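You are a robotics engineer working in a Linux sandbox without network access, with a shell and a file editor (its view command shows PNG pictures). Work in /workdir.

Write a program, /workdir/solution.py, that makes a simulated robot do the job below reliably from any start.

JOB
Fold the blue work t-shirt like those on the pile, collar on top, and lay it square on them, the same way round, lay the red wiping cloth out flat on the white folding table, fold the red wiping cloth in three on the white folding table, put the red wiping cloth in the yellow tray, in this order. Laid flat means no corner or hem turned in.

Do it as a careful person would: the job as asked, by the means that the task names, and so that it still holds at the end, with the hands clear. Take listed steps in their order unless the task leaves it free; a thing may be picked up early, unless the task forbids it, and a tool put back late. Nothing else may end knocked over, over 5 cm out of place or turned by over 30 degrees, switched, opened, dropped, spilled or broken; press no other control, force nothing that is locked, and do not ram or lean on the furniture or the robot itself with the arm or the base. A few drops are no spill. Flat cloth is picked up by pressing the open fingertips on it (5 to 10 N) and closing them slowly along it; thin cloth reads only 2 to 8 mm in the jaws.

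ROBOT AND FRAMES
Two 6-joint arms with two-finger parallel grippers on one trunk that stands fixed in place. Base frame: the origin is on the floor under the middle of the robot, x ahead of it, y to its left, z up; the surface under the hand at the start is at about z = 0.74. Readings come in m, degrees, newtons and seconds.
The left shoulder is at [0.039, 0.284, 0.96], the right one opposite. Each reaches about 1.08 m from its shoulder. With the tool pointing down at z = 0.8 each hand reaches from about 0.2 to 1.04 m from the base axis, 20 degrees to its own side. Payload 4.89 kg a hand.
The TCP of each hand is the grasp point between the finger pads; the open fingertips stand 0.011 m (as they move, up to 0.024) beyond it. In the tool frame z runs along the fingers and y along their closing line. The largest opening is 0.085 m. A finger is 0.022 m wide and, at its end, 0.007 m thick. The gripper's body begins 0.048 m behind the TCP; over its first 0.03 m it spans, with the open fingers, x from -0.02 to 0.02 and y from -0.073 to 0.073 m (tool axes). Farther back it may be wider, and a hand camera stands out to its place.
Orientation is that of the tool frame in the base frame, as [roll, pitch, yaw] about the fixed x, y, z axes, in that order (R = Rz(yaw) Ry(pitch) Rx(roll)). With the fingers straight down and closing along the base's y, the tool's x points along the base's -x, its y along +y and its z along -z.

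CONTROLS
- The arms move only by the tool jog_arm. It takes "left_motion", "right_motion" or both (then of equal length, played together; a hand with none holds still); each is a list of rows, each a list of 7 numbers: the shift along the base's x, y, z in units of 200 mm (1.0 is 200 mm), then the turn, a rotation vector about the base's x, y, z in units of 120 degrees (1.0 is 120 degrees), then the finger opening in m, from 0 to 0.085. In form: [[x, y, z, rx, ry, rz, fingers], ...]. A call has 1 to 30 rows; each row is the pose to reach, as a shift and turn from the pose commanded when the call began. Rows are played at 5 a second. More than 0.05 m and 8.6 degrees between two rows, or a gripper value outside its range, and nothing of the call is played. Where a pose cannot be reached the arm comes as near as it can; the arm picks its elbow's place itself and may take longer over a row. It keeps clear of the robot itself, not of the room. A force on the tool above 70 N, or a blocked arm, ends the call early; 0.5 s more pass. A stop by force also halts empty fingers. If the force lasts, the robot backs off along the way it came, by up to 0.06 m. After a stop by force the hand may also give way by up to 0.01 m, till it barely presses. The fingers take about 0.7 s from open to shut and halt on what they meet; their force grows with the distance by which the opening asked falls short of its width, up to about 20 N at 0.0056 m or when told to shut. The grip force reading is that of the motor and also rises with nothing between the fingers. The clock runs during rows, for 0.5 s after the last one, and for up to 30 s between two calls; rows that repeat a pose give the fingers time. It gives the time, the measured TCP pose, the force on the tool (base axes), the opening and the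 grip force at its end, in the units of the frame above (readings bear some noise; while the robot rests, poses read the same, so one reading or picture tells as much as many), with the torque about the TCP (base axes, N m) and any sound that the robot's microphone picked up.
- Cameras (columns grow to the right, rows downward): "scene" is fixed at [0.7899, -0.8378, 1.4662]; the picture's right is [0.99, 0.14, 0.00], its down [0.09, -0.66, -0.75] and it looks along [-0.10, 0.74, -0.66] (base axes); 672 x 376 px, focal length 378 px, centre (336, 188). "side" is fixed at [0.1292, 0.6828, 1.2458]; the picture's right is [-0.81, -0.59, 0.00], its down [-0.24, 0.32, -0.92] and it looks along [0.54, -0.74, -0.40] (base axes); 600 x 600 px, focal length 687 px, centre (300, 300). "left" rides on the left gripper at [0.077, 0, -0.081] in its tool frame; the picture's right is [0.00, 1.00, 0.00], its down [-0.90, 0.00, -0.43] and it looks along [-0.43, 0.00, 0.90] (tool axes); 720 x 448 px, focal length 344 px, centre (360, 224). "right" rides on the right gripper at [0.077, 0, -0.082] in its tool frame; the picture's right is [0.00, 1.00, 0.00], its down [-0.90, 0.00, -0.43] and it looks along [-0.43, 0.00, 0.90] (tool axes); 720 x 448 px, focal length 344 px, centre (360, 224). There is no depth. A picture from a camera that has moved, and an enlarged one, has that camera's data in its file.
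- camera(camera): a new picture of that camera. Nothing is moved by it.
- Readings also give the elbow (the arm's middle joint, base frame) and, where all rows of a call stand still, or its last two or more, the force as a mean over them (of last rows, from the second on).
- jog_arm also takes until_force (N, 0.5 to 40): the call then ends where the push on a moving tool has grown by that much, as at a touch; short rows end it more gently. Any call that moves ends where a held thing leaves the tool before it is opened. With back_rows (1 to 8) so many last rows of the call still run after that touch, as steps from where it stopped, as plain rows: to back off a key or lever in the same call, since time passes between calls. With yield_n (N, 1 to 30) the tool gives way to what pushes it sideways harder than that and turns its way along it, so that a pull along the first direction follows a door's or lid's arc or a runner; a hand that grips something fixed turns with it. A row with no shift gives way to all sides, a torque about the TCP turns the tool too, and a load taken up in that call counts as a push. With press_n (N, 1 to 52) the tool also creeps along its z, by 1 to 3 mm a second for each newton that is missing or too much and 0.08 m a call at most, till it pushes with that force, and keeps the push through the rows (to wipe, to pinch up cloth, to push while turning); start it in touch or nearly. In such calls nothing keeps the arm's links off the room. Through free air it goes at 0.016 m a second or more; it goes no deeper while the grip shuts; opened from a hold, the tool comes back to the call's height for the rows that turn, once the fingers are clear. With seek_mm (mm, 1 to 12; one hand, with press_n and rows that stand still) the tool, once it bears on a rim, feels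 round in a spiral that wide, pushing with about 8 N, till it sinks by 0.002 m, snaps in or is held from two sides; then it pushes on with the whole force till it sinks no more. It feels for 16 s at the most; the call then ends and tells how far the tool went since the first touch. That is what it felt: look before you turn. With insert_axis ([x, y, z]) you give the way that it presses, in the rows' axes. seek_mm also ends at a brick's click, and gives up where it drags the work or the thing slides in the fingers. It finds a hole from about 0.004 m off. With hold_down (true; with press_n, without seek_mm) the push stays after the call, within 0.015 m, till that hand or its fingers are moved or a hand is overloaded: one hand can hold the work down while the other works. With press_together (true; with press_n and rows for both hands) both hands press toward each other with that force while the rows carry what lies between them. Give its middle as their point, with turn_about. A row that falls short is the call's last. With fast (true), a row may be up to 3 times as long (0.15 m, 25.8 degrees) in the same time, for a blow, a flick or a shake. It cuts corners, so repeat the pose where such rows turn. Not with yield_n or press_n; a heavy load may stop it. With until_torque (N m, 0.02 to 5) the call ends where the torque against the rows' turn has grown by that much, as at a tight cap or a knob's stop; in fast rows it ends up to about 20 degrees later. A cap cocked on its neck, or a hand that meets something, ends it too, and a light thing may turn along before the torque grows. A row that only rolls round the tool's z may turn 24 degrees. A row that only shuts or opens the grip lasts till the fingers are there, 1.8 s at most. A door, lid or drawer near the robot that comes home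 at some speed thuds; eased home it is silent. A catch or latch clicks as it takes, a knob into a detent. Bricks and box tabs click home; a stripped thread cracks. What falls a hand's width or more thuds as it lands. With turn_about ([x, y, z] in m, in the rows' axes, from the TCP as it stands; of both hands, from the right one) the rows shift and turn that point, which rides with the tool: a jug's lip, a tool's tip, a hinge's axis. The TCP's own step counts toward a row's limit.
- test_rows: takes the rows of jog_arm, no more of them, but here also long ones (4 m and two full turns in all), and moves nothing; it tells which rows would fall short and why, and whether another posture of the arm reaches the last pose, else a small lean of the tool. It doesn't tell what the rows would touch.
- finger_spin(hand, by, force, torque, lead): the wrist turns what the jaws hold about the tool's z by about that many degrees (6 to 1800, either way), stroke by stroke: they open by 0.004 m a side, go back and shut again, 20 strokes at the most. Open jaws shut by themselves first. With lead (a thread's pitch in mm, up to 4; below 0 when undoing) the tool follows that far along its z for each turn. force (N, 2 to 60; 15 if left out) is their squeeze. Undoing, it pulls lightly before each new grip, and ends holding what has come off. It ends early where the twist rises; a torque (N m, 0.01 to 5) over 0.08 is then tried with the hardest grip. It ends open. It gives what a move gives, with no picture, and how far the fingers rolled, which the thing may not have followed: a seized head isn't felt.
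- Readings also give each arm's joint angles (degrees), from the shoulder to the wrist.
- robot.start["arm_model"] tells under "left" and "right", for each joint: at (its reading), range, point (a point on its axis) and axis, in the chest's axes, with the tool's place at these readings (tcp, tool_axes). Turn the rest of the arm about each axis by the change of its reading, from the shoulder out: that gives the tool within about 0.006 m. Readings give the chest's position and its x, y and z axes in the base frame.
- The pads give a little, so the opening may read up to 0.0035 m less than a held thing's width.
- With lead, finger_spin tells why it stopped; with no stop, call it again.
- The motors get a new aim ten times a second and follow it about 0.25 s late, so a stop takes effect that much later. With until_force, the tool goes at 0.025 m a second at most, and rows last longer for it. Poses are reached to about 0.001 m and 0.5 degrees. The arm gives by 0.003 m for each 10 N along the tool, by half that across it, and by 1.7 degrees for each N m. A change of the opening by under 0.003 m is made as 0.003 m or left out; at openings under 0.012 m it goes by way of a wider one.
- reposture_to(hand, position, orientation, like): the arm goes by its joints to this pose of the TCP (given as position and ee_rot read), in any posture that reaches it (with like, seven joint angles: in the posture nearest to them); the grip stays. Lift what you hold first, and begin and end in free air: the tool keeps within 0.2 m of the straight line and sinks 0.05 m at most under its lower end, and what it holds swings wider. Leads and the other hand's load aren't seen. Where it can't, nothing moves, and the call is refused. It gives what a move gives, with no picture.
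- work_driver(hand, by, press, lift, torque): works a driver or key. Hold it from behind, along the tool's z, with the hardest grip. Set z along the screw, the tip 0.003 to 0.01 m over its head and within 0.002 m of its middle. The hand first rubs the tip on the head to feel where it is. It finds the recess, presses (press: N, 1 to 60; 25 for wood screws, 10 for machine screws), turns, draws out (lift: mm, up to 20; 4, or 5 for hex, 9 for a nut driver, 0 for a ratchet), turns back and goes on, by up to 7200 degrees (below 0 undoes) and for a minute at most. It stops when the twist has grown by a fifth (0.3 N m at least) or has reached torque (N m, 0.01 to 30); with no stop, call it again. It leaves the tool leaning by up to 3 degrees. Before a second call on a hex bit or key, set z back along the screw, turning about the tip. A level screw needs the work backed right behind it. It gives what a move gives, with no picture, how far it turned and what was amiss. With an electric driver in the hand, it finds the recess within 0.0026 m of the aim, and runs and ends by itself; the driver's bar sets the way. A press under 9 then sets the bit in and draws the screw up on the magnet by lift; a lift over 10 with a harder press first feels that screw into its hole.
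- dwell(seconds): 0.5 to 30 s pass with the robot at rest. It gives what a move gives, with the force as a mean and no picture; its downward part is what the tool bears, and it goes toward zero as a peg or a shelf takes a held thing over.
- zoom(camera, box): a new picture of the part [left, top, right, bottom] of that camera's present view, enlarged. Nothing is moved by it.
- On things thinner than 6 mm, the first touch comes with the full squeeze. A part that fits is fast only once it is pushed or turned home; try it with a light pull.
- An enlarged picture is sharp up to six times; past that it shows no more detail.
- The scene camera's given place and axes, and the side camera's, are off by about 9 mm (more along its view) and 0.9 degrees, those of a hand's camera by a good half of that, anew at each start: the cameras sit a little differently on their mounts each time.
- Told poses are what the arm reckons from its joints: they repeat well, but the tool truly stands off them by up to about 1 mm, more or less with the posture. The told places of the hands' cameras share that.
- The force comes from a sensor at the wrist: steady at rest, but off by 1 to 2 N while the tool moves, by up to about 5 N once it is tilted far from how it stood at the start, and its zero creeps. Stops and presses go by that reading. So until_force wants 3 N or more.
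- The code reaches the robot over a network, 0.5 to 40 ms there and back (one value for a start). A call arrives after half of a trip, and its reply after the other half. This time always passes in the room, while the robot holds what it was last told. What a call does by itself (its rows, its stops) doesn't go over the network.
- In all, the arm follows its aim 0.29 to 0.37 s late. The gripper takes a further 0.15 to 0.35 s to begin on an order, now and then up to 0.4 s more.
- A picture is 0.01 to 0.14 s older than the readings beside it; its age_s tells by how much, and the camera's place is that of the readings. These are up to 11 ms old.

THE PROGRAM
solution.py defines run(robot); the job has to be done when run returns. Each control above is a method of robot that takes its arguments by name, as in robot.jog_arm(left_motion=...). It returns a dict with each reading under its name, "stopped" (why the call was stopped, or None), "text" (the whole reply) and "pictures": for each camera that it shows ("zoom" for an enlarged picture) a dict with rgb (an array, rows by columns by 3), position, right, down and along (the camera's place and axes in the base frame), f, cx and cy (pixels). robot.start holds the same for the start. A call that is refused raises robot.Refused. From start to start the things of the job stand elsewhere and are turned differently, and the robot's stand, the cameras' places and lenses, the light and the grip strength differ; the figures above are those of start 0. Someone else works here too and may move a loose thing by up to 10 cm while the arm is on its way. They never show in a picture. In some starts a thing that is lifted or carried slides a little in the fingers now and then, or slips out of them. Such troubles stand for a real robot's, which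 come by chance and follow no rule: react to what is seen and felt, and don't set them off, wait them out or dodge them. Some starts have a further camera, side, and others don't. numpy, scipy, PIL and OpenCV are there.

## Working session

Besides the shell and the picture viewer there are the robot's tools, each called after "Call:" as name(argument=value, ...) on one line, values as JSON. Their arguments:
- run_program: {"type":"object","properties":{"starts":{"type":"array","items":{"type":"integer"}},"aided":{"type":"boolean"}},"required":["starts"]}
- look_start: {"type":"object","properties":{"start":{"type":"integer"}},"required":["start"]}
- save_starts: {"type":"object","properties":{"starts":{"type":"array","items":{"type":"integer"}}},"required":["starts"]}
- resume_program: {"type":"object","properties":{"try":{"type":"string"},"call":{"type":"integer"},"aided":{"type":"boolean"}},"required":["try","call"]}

Start 0 reads:
clock: 0.0
left_position: [0.5178, 0.2153, 1.0746]
left_ee_rot: [-179.9, 0.0, -180.0]
left_wrist_force: [0.0, 0.0, 0.0]
left_wrist_torque: [0.0, 0.0, 0.0]
left_finger_gap: 0.0851
left_gripper_force: 0.0
left_joint angles: [8.6, -0.4, 0.0, 100.5, 100.1, 89.9, 8.5]
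left_elbow: [0.056, 0.4139, 1.3851]
right_position: [0.5469, -0.2612, 0.9942]
right_ee_rot: [-180.0, 0.1, 180.0]
right_wrist_force: [0.0, 0.0, 0.0]
right_wrist_torque: [0.0, 0.0, 0.0]
right_finger_gap: 0.0851
right_gripper_force: 0.2
right_joint angles: [2.9, 4.2, 0.0, 108.0, 112.2, 90.0, 2.9]
right_elbow: [0.0908, -0.411, 1.3842]
chest position: [-0.0001, 0.0001, 0.96]
chest axes: [[1.0, 0.0, 0.0], [0.0, 1.0, 0.0], [0.0, 0.0, 1.0]]
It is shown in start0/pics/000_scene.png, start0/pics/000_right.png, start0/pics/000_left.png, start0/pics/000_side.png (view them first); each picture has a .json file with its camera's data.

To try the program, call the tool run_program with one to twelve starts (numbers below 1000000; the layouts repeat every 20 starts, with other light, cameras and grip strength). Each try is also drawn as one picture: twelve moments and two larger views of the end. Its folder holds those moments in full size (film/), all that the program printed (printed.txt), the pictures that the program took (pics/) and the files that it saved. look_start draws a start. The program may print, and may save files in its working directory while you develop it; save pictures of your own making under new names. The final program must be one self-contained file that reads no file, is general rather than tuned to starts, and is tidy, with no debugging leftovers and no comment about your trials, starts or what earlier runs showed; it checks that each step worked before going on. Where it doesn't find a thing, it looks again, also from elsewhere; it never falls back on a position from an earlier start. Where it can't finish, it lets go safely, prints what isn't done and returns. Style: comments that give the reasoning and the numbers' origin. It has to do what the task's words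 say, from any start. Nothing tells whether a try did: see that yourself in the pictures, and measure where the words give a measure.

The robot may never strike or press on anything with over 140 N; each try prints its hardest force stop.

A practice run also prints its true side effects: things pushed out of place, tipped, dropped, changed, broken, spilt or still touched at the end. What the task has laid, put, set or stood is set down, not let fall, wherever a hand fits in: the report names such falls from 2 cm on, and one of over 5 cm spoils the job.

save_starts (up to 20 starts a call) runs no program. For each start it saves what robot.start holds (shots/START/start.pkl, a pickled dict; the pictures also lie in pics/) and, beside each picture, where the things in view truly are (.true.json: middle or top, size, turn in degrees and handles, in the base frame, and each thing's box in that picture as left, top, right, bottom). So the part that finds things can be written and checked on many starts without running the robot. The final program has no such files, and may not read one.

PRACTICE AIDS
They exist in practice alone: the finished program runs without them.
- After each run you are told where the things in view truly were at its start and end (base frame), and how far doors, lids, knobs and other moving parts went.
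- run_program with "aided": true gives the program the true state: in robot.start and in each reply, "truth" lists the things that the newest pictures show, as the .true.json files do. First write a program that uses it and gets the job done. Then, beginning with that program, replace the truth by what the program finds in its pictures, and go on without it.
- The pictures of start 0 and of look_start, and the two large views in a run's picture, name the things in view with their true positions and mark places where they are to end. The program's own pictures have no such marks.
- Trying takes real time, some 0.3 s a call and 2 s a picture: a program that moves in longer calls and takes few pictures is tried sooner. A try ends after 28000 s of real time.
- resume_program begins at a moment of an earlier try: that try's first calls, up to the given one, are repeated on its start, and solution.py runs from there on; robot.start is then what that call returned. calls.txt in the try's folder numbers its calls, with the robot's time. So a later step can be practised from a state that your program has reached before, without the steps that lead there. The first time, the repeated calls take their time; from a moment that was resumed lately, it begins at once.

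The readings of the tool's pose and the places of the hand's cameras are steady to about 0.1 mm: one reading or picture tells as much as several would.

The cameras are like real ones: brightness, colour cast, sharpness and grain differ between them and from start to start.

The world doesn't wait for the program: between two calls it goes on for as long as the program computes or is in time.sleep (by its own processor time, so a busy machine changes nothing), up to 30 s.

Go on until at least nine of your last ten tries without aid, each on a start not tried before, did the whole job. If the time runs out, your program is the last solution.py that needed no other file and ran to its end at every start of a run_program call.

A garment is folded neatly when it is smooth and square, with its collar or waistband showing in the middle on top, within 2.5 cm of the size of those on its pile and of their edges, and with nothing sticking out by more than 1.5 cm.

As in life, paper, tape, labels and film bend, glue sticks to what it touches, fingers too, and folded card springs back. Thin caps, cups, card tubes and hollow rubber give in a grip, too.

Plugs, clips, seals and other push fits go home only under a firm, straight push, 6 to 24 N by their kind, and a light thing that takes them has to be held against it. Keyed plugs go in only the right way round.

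```bash
cd /workdir; ls -laR . | head -50; cat start0/pics/*.json; nproc; free -g; python3 -V
```

```text
.:
total 16
drwxr-xr-x  4 agent agent 4096 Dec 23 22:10 .
drwxr-xr-x 22 root  root  4096 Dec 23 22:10 ..
drwxr-xr-x  2 agent agent 4096 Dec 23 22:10 pics
drwxr-xr-x  3 agent agent 4096 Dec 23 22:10 start0

./pics:
total 8
drwxr-xr-x 2 agent agent 4096 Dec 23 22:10 .
drwxr-xr-x 4 agent agent 4096 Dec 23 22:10 ..

./start0:
total 12
drwxr-xr-x 3 agent agent 4096 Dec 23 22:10 .
drwxr-xr-x 4 agent agent 4096 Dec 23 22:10 ..
drwxr-xr-x 2 agent agent 4096 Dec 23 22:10 pics

./start0/pics:
total 1816
drwxr-xr-x 2 agent agent   4096 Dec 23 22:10 .
drwxr-xr-x 3 agent agent   4096 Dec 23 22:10 ..
-rw-r--r-- 1 agent agent    197 Jan  1  1970 000_left.json
-rw-r--r-- 1 agent agent 431557 Jan  1  1970 000_left.png
-rw-r--r-- 1 agent agent    194 Jan  1  1970 000_right.json
-rw-r--r-- 1 agent agent 490016 Jan  1  1970 000_right.png
-rw-r--r-- 1 agent agent    197 Jan  1  1970 000_scene.json
-rw-r--r-- 1 agent agent 366384 Jan  1  1970 000_scene.png
-rw-r--r-- 1 agent agent    198 Jan  1  1970 000_side.json
-rw-r--r-- 1 agent agent 537717 Jan  1  1970 000_side.png
{"position": [0.4409, 0.2146, 1.1555], "right": [-0.0002, 1.0, -0.0007], "down": [0.9024, 0.0004, 0.4308], "along": [0.4308, -0.0006, -0.9024], "f": 343.5, "cx": 360.0, "cy": 224.0, "age_s": 0.037}{"position": [0.4692, -0.2611, 1.0756], "right": [0.0001, 1.0, 0.0005], "down": [0.9024, -0.0004, 0.431], "along": [0.431, 0.0004, -0.9024], "f": 343.5, "cx": 360.0, "cy": 224.0, "age_s": 0.023}{"position": [0.7899, -0.8378, 1.4662], "right": [0.9904, 0.1384, 0.0], "down": [0.0915, -0.655, -0.7501], "along": [-0.1038, 0.7429, -0.6613], "f": 378.5, "cx": 336.0, "cy": 188.0, "age_s": 0.121}{"position": [0.1292, 0.6828, 1.2458], "right":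 [-0.8054, -0.5928, 0.0], "down": [-0.238, 0.3233, -0.9159], "along": [0.5429, -0.7376, -0.4015], "f": 687.3, "cx": 300.0, "cy": 300.0, "age_s": 0.089}2
               total        used        free      shared  buff/cache   available
Mem:               3           0           3           0           0           3
Swap:              0           0           0
Python 3.13.15
```

View /workdir/start0/pics/000_scene.png

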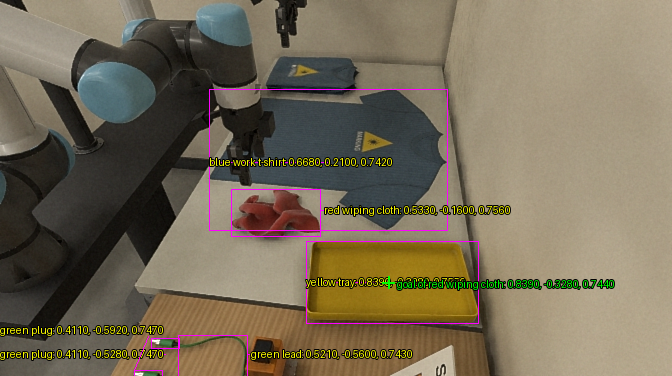

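View /workdir/start0/pics/000_right.png

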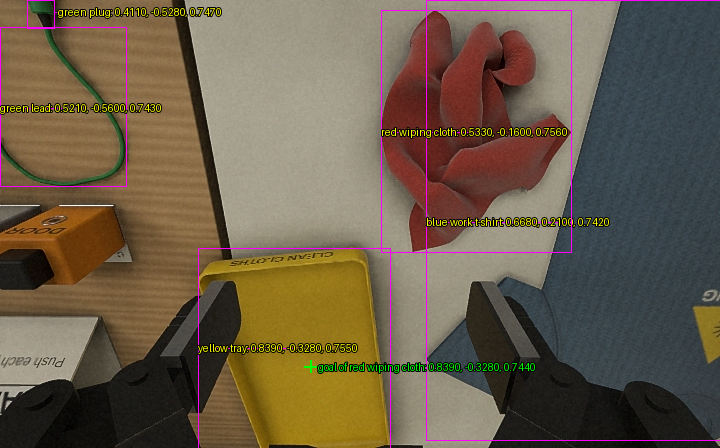

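View /workdir/start0/pics/000_left.png

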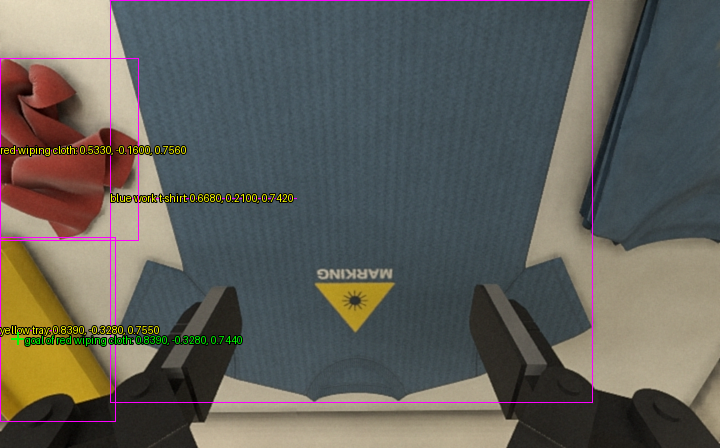

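View /workdir/start0/pics/000_side.png

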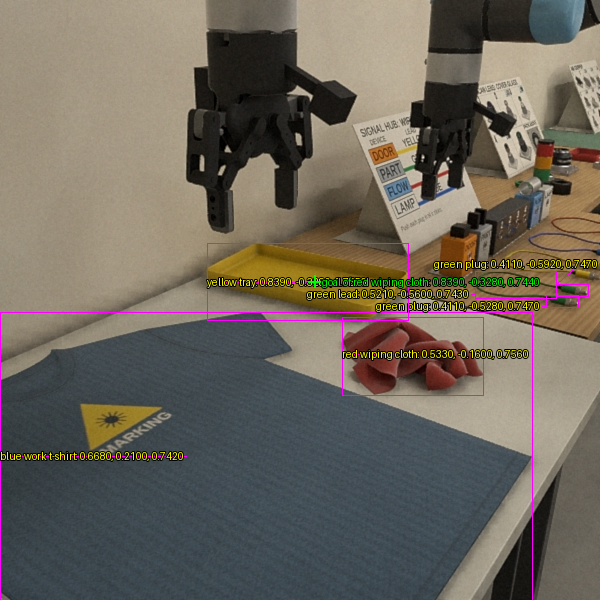

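Call:
save_starts(starts=[0,1,2,3,4,5,6,7,8,9,10,11,12,13,14,15,16,17,18,19])

```text
shots/0: start.pkl, pics/000_scene.true.json, pics/000_right.true.json, pics/000_left.true.json, pics/000_side.true.json
shots/1: start.pkl, pics/000_scene.true.json, pics/000_right.true.json, pics/000_left.true.json, pics/000_side.true.json
shots/2: start.pkl, pics/000_scene.true.json, pics/000_right.true.json, pics/000_left.true.json, pics/000_side.true.json
shots/3: start.pkl, pics/000_scene.true.json, pics/000_right.true.json, pics/000_left.true.json, pics/000_side.true.json
shots/4: start.pkl, pics/000_scene.true.json, pics/000_right.true.json, pics/000_left.true.json, pics/000_side.true.json
shots/5: start.pkl, pics/000_scene.true.json, pics/000_right.true.json, pics/000_left.true.json, pics/000_side.true.json
shots/6: start.pkl, pics/000_scene.true.json, pics/000_right.true.json, pics/000_left.true.json, pics/000_side.true.json
shots/7: start.pkl, pics/000_scene.true.json, pics/000_right.true.json, pics/000_left.true.json, pics/000_side.true.json
shots/8: start.pkl, pics/000_scene.true.json, pics/000_right.true.json, pics/000_left.true.json, pics/000_side.true.json
shots/9: start.pkl, pics/000_scene.true.json, pics/000_right.true.json, pics/000_left.true.json, pics/000_side.true.json
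shots/10: start.pkl, pics/000_scene.true.json, pics/000_right.true.json, pics/000_left.true.json, pics/000_side.true.json
shots/11: start.pkl, pics/000_scene.true.json, pics/000_right.true.json, pics/000_left.true.json, pics/000_side.true.json
shots/12: start.pkl, pics/000_scene.true.json, pics/000_right.true.json, pics/000_left.true.json, pics/000_side.true.json
shots/13: start.pkl, pics/000_scene.true.json, pics/000_right.true.json, pics/000_left.true.json, pics/000_side.true.json
shots/14: start.pkl, pics/000_scene.true.json, pics/000_right.true.json, pics/000_left.true.json, pics/000_side.true.json
shots/15: start.pkl, pics/000_scene.true.json, pics/000_right.true.json, pics/000_left.true.json, pics/000_side.true.json
shots/16: start.pkl, pics/000_scene.true.json, pics/000_right.true.json, pics/000_left.true.json, pics/000_side.true.json
shots/17: start.pkl, pics/000_scene.true.json, pics/000_right.true.json, pics/000_left.true.json, pics/000_side.true.json
shots/18: start.pkl, pics/000_scene.true.json, pics/000_right.true.json, pics/000_left.true.json, pics/000_side.true.json
shots/19: start.pkl, pics/000_scene.true.json, pics/000_right.true.json, pics/000_left.true.json, pics/000_side.true.json
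```

```bash
cd /workdir; ls shots/0 shots/0/pics; cat shots/0/pics/000_scene.true.json; echo; python3 -c "
import pickle
d=pickle.load(open('shots/0/start.pkl','rb'))
for k,v in d.items():
    if k=='pictures':
        for c,p in v.items(): print(c,{a:(b.shape if a=='rgb' else b) for a,b in p.items()})
    else: print(k,':',v)
"; pip list 2>/dev/null
```

```text
shots/0:
pics
start.pkl

shots/0/pics:
000_left.json
000_left.png
000_left.true.json
000_right.json
000_right.png
000_right.true.json
000_scene.json
000_scene.png
000_scene.true.json
000_side.json
000_side.png
000_side.true.json
{"time_s": 0.0, "things": [{"name": "blue work t-shirt", "centre": [0.668, 0.21, 0.742], "corners": [[0.301, 0.459, 0.742], [0.301, -0.039, 0.742], [0.841, -0.162, 0.742], [0.841, 0.582, 0.742]], "top_z": 0.746, "own_corners": [[0.301, 0.459, 0.742], [0.301, -0.039, 0.742], [0.85, -0.152, 0.741], [0.85, 0.572, 0.741]], "lies_open": 1.0, "neck": [0.982, 0.21, 0.742], "box": [209, 89, 447, 230]}, {"name": "red wiping cloth", "centre": [0.533, -0.16, 0.756], "corners": [[0.426, -0.196, 0.741], [0.51, -0.238, 0.747], [0.664, -0.199, 0.741], [0.529, -0.052, 0.741]], "top_z": 0.793, "own_corners": [[0.472, -0.106, 0.741], [0.426, -0.196, 0.741], [0.664, -0.199, 0.741], [0.529, -0.052, 0.741]], "lies_open": 0.34, "box": [231, 189, 320, 236]}, {"name": "white folding table", "top": [0.655, 0.212, 0.74], "size": [1.225, 0.74], "yaw": 90.0}, {"name": "wiper tray", "top": [0.839, -0.328, 0.744], "size": [0.184, 0.344], "yaw": -83.0}, {"name": "green plug", "centre": [0.411, -0.528, 0.747], "size": [0.015, 0.015, 0.056], "yaw": 90.0, "tilt": 90, "foot_top_z": [0.74, 0.755], "box": [151, 338, 179, 348]}, {"name": "yellow tray", "centre": [0.839, -0.328, 0.755], "size": [0.19, 0.35, 0.03], "yaw": -83.0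, "tilt": 0, "foot_top_z": [0.74, 0.77], "box": [306, 241, 478, 323]}, {"name": "green lead", "centre": [0.521, -0.56, 0.743], "corners": [[0.437, -0.528, 0.747], [0.437, -0.592, 0.747], [0.573, -0.604, 0.742], [0.564, -0.509, 0.742]], "top_z": 0.747, "box": [178, 335, 247, 376]}, {"name": "green plug", "centre": [0.411, -0.592, 0.747], "size": [0.015, 0.015, 0.056], "yaw": 90.0, "tilt": 90, "foot_top_z": [0.74, 0.755], "box": [134, 370, 162, 376]}]}
stopped : None
text : clock: 0.0
left_position: [0.5178, 0.2153, 1.0746]
left_ee_rot: [-179.9, 0.0, -180.0]
left_wrist_force: [0.0, 0.0, 0.0]
left_wrist_torque: [0.0, 0.0, 0.0]
left_finger_gap: 0.0851
left_gripper_force: 0.0
left_joint angles: [8.6, -0.4, 0.0, 100.5, 100.1, 89.9, 8.5]
left_elbow: [0.056, 0.4139, 1.3851]
right_position: [0.5469, -0.2612, 0.9942]
right_ee_rot: [-180.0, 0.1, 180.0]
right_wrist_force: [0.0, 0.0, 0.0]
right_wrist_torque: [0.0, 0.0, 0.0]
right_finger_gap: 0.0851
right_gripper_force: 0.2
right_joint angles: [2.9, 4.2, 0.0, 108.0, 112.2, 90.0, 2.9]
right_elbow: [0.0908, -0.411, 1.3842]
chest position: [-0.0001, 0.0001, 0.96]
chest axes: [[1.0, 0.0, 0.0], [0.0, 1.0, 0.0], [0.0, 0.0, 1.0]]
clock : 0.0
left_position : [0.5178, 0.2153, 1.0746]
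left_ee_rot : [-179.9, 0.0, -180.0]
left_wrist_force : [0.0, 0.0, 0.0]
left_wrist_torque : [0.0, 0.0, 0.0]
left_finger_gap : 0.0851
left_gripper_force : 0.0
left_joint angles : [8.6, -0.4, 0.0, 100.5, 100.1, 89.9, 8.5]
left_elbow : [0.056, 0.4139, 1.3851]
right_position : [0.5469, -0.2612, 0.9942]
right_ee_rot : [-180.0, 0.1, 180.0]
right_wrist_force : [0.0, 0.0, 0.0]
right_wrist_torque : [0.0, 0.0, 0.0]
right_finger_gap : 0.0851
right_gripper_force : 0.2
right_joint angles : [2.9, 4.2, 0.0, 108.0, 112.2, 90.0, 2.9]
right_elbow : [0.0908, -0.411, 1.3842]
chest position : [-0.0001, 0.0001, 0.96]
chest axes : [[1.0, 0.0, 0.0], [0.0, 1.0, 0.0], [0.0, 0.0, 1.0]]
scene {'position': array([ 0.7899, -0.8378,  1.4662]), 'right': array([0.9904, 0.1384, 0.    ]), 'down': array([ 0.0915, -0.655 , -0.7501]), 'along': array([-0.1038,  0.7429, -0.6613]), 'f': 378.5, 'cx': 336.0, 'cy': 188.0, 'age_s': 0.121, 'rgb': (376, 672, 3)}
right {'position': array([ 0.4692, -0.2611,  1.0756]), 'right': array([1.e-04, 1.e+00, 5.e-04]), 'down': array([ 9.024e-01, -4.000e-04,  4.310e-01]), 'along': array([ 4.310e-01,  4.000e-04, -9.024e-01]), 'f': 343.5, 'cx': 360.0, 'cy': 224.0, 'age_s': 0.023, 'rgb': (448, 720, 3)}
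left {'position': array([0.4409, 0.2146, 1.1555]), 'right': array([-2.e-04,  1.e+00, -7.e-04]), 'down': array([9.024e-01, 4.000e-04, 4.308e-01]), 'along': array([ 4.308e-01, -6.000e-04, -9.024e-01]), 'f': 343.5, 'cx': 360.0, 'cy': 224.0, 'age_s': 0.037, 'rgb': (448, 720, 3)}
side {'position': array([0.1292, 0.6828, 1.2458]), 'right': array([-0.8054, -0.5928,  0.    ]), 'down': array([-0.238 ,  0.3233, -0.9159]), 'along': array([ 0.5429, -0.7376, -0.4015]), 'f': 687.3, 'cx': 300.0, 'cy': 300.0, 'age_s': 0.089, 'rgb': (600, 600, 3)}
arm_model : {'left': {'at': [8.55, -0.43, 0.0, 100.5, 100.13, 89.94, 8.55], 'range': [[-170.0, 170.0], [-95.0, 112.0], [0.0, 0.0], [2.0, 164.0], [-66.0, 273.0], [-170.0, 170.0], [-175.0, 175.0]], 'point': [[0.06, 0.42, 0.0], [0.0395, 0.2835, 0.0], [0.0395, 0.2835, 0.0], [0.0558, 0.4136, 0.425], [0.4375, 0.3561, 0.3564], [0.4186, 0.2306, 0.3564], [0.5175, 0.2156, 0.2565]], 'axis': [[0.0, 0.0, -1.0], [0.1487, 0.9889, 0.0], [0.0, 0.0, 0.0], [0.1487, 0.9889, 0.0], [-0.1487, -0.9889, 0.0], [0.9889, -0.1487, 0.001], [-0.0008, 0.0012, 1.0]], 'slides': [False, False, False, False, False, False, False], 'tcp': [0.5176, 0.2154, 0.1145], 'tool_axes': [[-1.0, 0.0001, -0.0008], [0.0001, 1.0, -0.0012], [0.0008, -0.0012, -1.0]]}, 'right': {'at': [2.9, 4.2, 0.0, 107.95, 112.21, 90.0, 2.94], 'range': [[-170.0, 170.0], [-95.0, 112.0], [0.0, 0.0], [2.0, 164.0], [-66.0, 273.0], [-170.0, 170.0], [-175.0, 175.0]], 'point': [[0.06, -0.42, 0.0], [0.053, -0.2822, 0.0], [0.053, -0.2822, 0.0], [0.0907, -0.4114, 0.4239], [0.4533, -0.3931, 0.276], [0.4469, -0.2662, 0.276], [0.5469, -0.2612, 0.1761]], 'axis': [[0.0, 0.0, 1.0], [-0.0506, 0.9987, 0.0], [0.0, 0.0, 0.0], [-0.0506, 0.9987, 0.0], [0.0506, -0.9987, 0.0], [-0.9987, -0.0506, -0.001], [0.001, 0.0001, -1.0]], 'slides':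 [False, False, False, False, False, False, False], 'tcp': [0.547, -0.2612, 0.0341], 'tool_axes': [[-1.0, 0.0008, -0.001], [0.0008, 1.0, 0.0001], [0.001, 0.0001, -1.0]]}}
```

```bash
cd /workdir; mkdir -p dev; python3 -c "
import pickle, json, numpy as np, cv2
ims=[]
for s in range(20):
    d=pickle.load(open(f'shots/{s}/start.pkl','rb'))
    p=d['pictures']
    print(s, list(p), d['left_position'], d['left_ee_rot'], d['right_position'], d['right_ee_rot'], np.round(p['scene']['position'],2), p['scene']['f'], p['scene']['rgb'].shape, p['left']['rgb'].shape, p['left']['f'], d['chest position'])
    im=cv2.resize(p['scene']['rgb'][...,::-1],(672,376)).copy()
    cv2.putText(im,str(s),(5,25),0,1,(0,255,255),2)
    ims.append(im)
for k in range(2):
    sub=ims[k*10:(k+1)*10]+[ims[0]*0]*2
    cv2.imwrite(f'dev/scenes{k}.png',np.vstack([np.hstack(sub[i*3:i*3+3]) for i in range(4)]))
"
```

```text
0 ['scene', 'right', 'left', 'side'] [0.5178, 0.2153, 1.0746] [-179.9, 0.0, -180.0] [0.5469, -0.2612, 0.9942] [-180.0, 0.1, 180.0] [ 0.79 -0.84  1.47] 378.5 (376, 672, 3) (448, 720, 3) 343.5 [-0.0001, 0.0001, 0.96]
1 ['scene', 'right', 'left', 'side'] [0.5543, 0.0852, 1.0436] [-180.0, 0.0, -180.0] [0.6267, -0.383, 1.0816] [-180.0, 0.0, 180.0] [-0.12 -1.03  1.54] 516.5 (376, 672, 3) (448, 720, 3) 343.5 [-0.0002, -0.0002, 0.96]
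2 ['scene', 'right', 'left', 'side'] [0.5428, 0.1397, 1.0816] [180.0, 0.0, -179.9] [0.704, -0.3306, 0.985] [-180.0, 0.0, -180.0] [0.7  0.66 1.53] 460.9 (376, 672, 3) (448, 720, 3) 343.5 [0.0, 0.0001, 0.96]
3 ['scene', 'right', 'left', 'side'] [0.5645, 0.2839, 0.9818] [180.0, 0.0, -180.0] [0.6871, -0.2169, 1.0133] [180.0, 0.0, 180.0] [ 0.43 -0.73  1.4 ] 516.5 (376, 672, 3) (448, 720, 3) 343.5 [0.0001, -0.0001, 0.9601]
4 ['scene', 'right', 'left', 'side'] [0.5288, 0.1856, 0.9874] [179.9, 0.0, 179.8] [0.6883, -0.4217, 0.9935] [180.0, 0.0, 180.0] [0.83 0.58 1.59] 443.6 (376, 672, 3) (448, 720, 3) 343.5 [-0.0, -0.0001, 0.96]
5 ['scene', 'right', 'left', 'side'] [0.5435, 0.1377, 1.0711] [180.0, 0.0, -180.0] [0.5553, -0.2815, 1.0246] [179.9, 0.1, 180.0] [ 0.63 -0.84  1.44] 411.2 (376, 672, 3) (448, 720, 3) 343.5 [-0.0001, -0.0001, 0.9602]
6 ['scene', 'right', 'left', 'side'] [0.6055, 0.1535, 1.0065] [-179.9, 0.0, -180.0] [0.5127, -0.2252, 1.0568] [-180.0, -0.1, 179.9] [ 0.75 -0.79  1.51] 412.7 (376, 672, 3) (448, 720, 3) 343.5 [-0.0, 0.0001, 0.9599]
7 ['scene', 'right', 'left', 'side'] [0.6706, 0.2288, 1.0456] [-180.0, 0.0, -180.0] [0.5498, -0.2806, 1.0357] [-180.0, 0.0, 180.0] [ 0.64 -0.79  1.44] 406.7 (376, 672, 3) (448, 720, 3) 343.5 [0.0001, 0.0001, 0.96]
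8 ['scene', 'right', 'left', 'side'] [0.5556, 0.0693, 1.0721] [180.0, 0.0, -180.0] [0.4889, -0.349, 1.0496] [-179.9, -0.1, -179.9] [ 0.74 -0.89  1.5 ] 372.3 (376, 672, 3) (448, 720, 3) 343.5 [-0.0, -0.0002, 0.9601]
9 ['scene', 'right', 'left', 'side'] [0.6184, 0.1385, 1.0573] [179.9, 0.1, -180.0] [0.625, -0.4878, 0.9743] [-180.0, 0.0, 179.9] [ 0.13 -1.    1.91] 516.5 (376, 672, 3) (448, 720, 3) 343.5 [-0.0002, 0.0, 0.9601]
10 ['scene', 'right', 'left', 'side'] [0.5402, 0.15, 0.9773] [-180.0, 0.0, 180.0] [0.7072, -0.3822, 1.0104] [-180.0, 0.0, 180.0] [0.92 0.59 1.56] 483.7 (376, 672, 3) (448, 720, 3) 343.5 [0.0, -0.0, 0.96]
11 ['scene', 'right', 'left', 'side'] [0.7106, 0.2958, 0.9849] [-180.0, 0.0, 180.0] [0.6384, -0.2642, 1.0091] [180.0, 0.0, 180.0] [0.54 0.23 1.84] 367.5 (376, 672, 3) (448, 720, 3) 343.5 [-0.0, 0.0, 0.96]
12 ['scene', 'right', 'left', 'side'] [0.7215, 0.3322, 0.9846] [180.0, 0.0, -180.0] [0.6555, -0.2402, 1.0185] [-180.0, 0.0, -180.0] [ 0.85 -0.89  1.86] 516.5 (376, 672, 3) (448, 720, 3) 343.5 [0.0001, -0.0, 0.9602]
13 ['scene', 'right', 'left', 'side'] [0.6477, 0.1745, 0.9763] [180.0, 0.0, -180.0] [0.6725, -0.3831, 1.0312] [180.0, 0.0, -180.0] [0.22 0.4  1.65] 516.5 (376, 672, 3) (448, 720, 3) 343.5 [-0.0001, 0.0001, 0.96]
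14 ['scene', 'right', 'left', 'side'] [0.6317, 0.231, 0.9839] [180.0, -0.1, 180.0] [0.6186, -0.3184, 1.0525] [-179.9, 0.0, -179.9] [ 0.91 -0.91  1.45] 359.7 (376, 672, 3) (448, 720, 3) 343.5 [-0.0, 0.0, 0.96]
15 ['scene', 'right', 'left', 'side'] [0.6404, 0.3093, 1.0202] [-180.0, 0.0, -179.9] [0.6293, -0.2939, 0.9922] [180.0, 0.0, -180.0] [ 0.76 -1.25  1.65] 516.5 (376, 672, 3) (448, 720, 3) 343.5 [-0.0001, 0.0, 0.9599]
16 ['scene', 'right', 'left', 'side'] [0.6068, 0.1053, 1.0353] [-180.0, 0.0, 180.0] [0.6288, -0.4285, 0.9773] [-180.0, 0.0, 180.0] [0.8  0.43 1.64] 428.9 (376, 672, 3) (448, 720, 3) 343.5 [0.0001, -0.0001, 0.9599]
17 ['scene', 'right', 'left', 'side'] [0.5248, 0.1972, 1.0246] [-180.0, 0.0, 180.0] [0.5155, -0.2197, 1.0416] [-180.0, 0.0, -180.0] [0.91 0.54 1.61] 470.9 (376, 672, 3) (448, 720, 3) 343.5 [0.0, 0.0, 0.9598]
18 ['scene', 'right', 'left', 'side'] [0.544, 0.1347, 1.0277] [180.0, 0.0, -179.9] [0.6271, -0.3165, 1.0719] [-180.0, 0.0, 180.0] [ 0.8  -0.68  1.61] 355.6 (376, 672, 3) (448, 720, 3) 343.5 [-0.0001, -0.0, 0.9599]
19 ['scene', 'right', 'left', 'side'] [0.6564, 0.1998, 1.0482] [180.0, 0.1, 180.0] [0.5293, -0.2774, 1.0396] [180.0, 0.0, -180.0] [ 0.72 -0.81  1.54] 359.0 (376, 672, 3) (448, 720, 3) 343.5 [0.0001, -0.0, 0.9601]
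```

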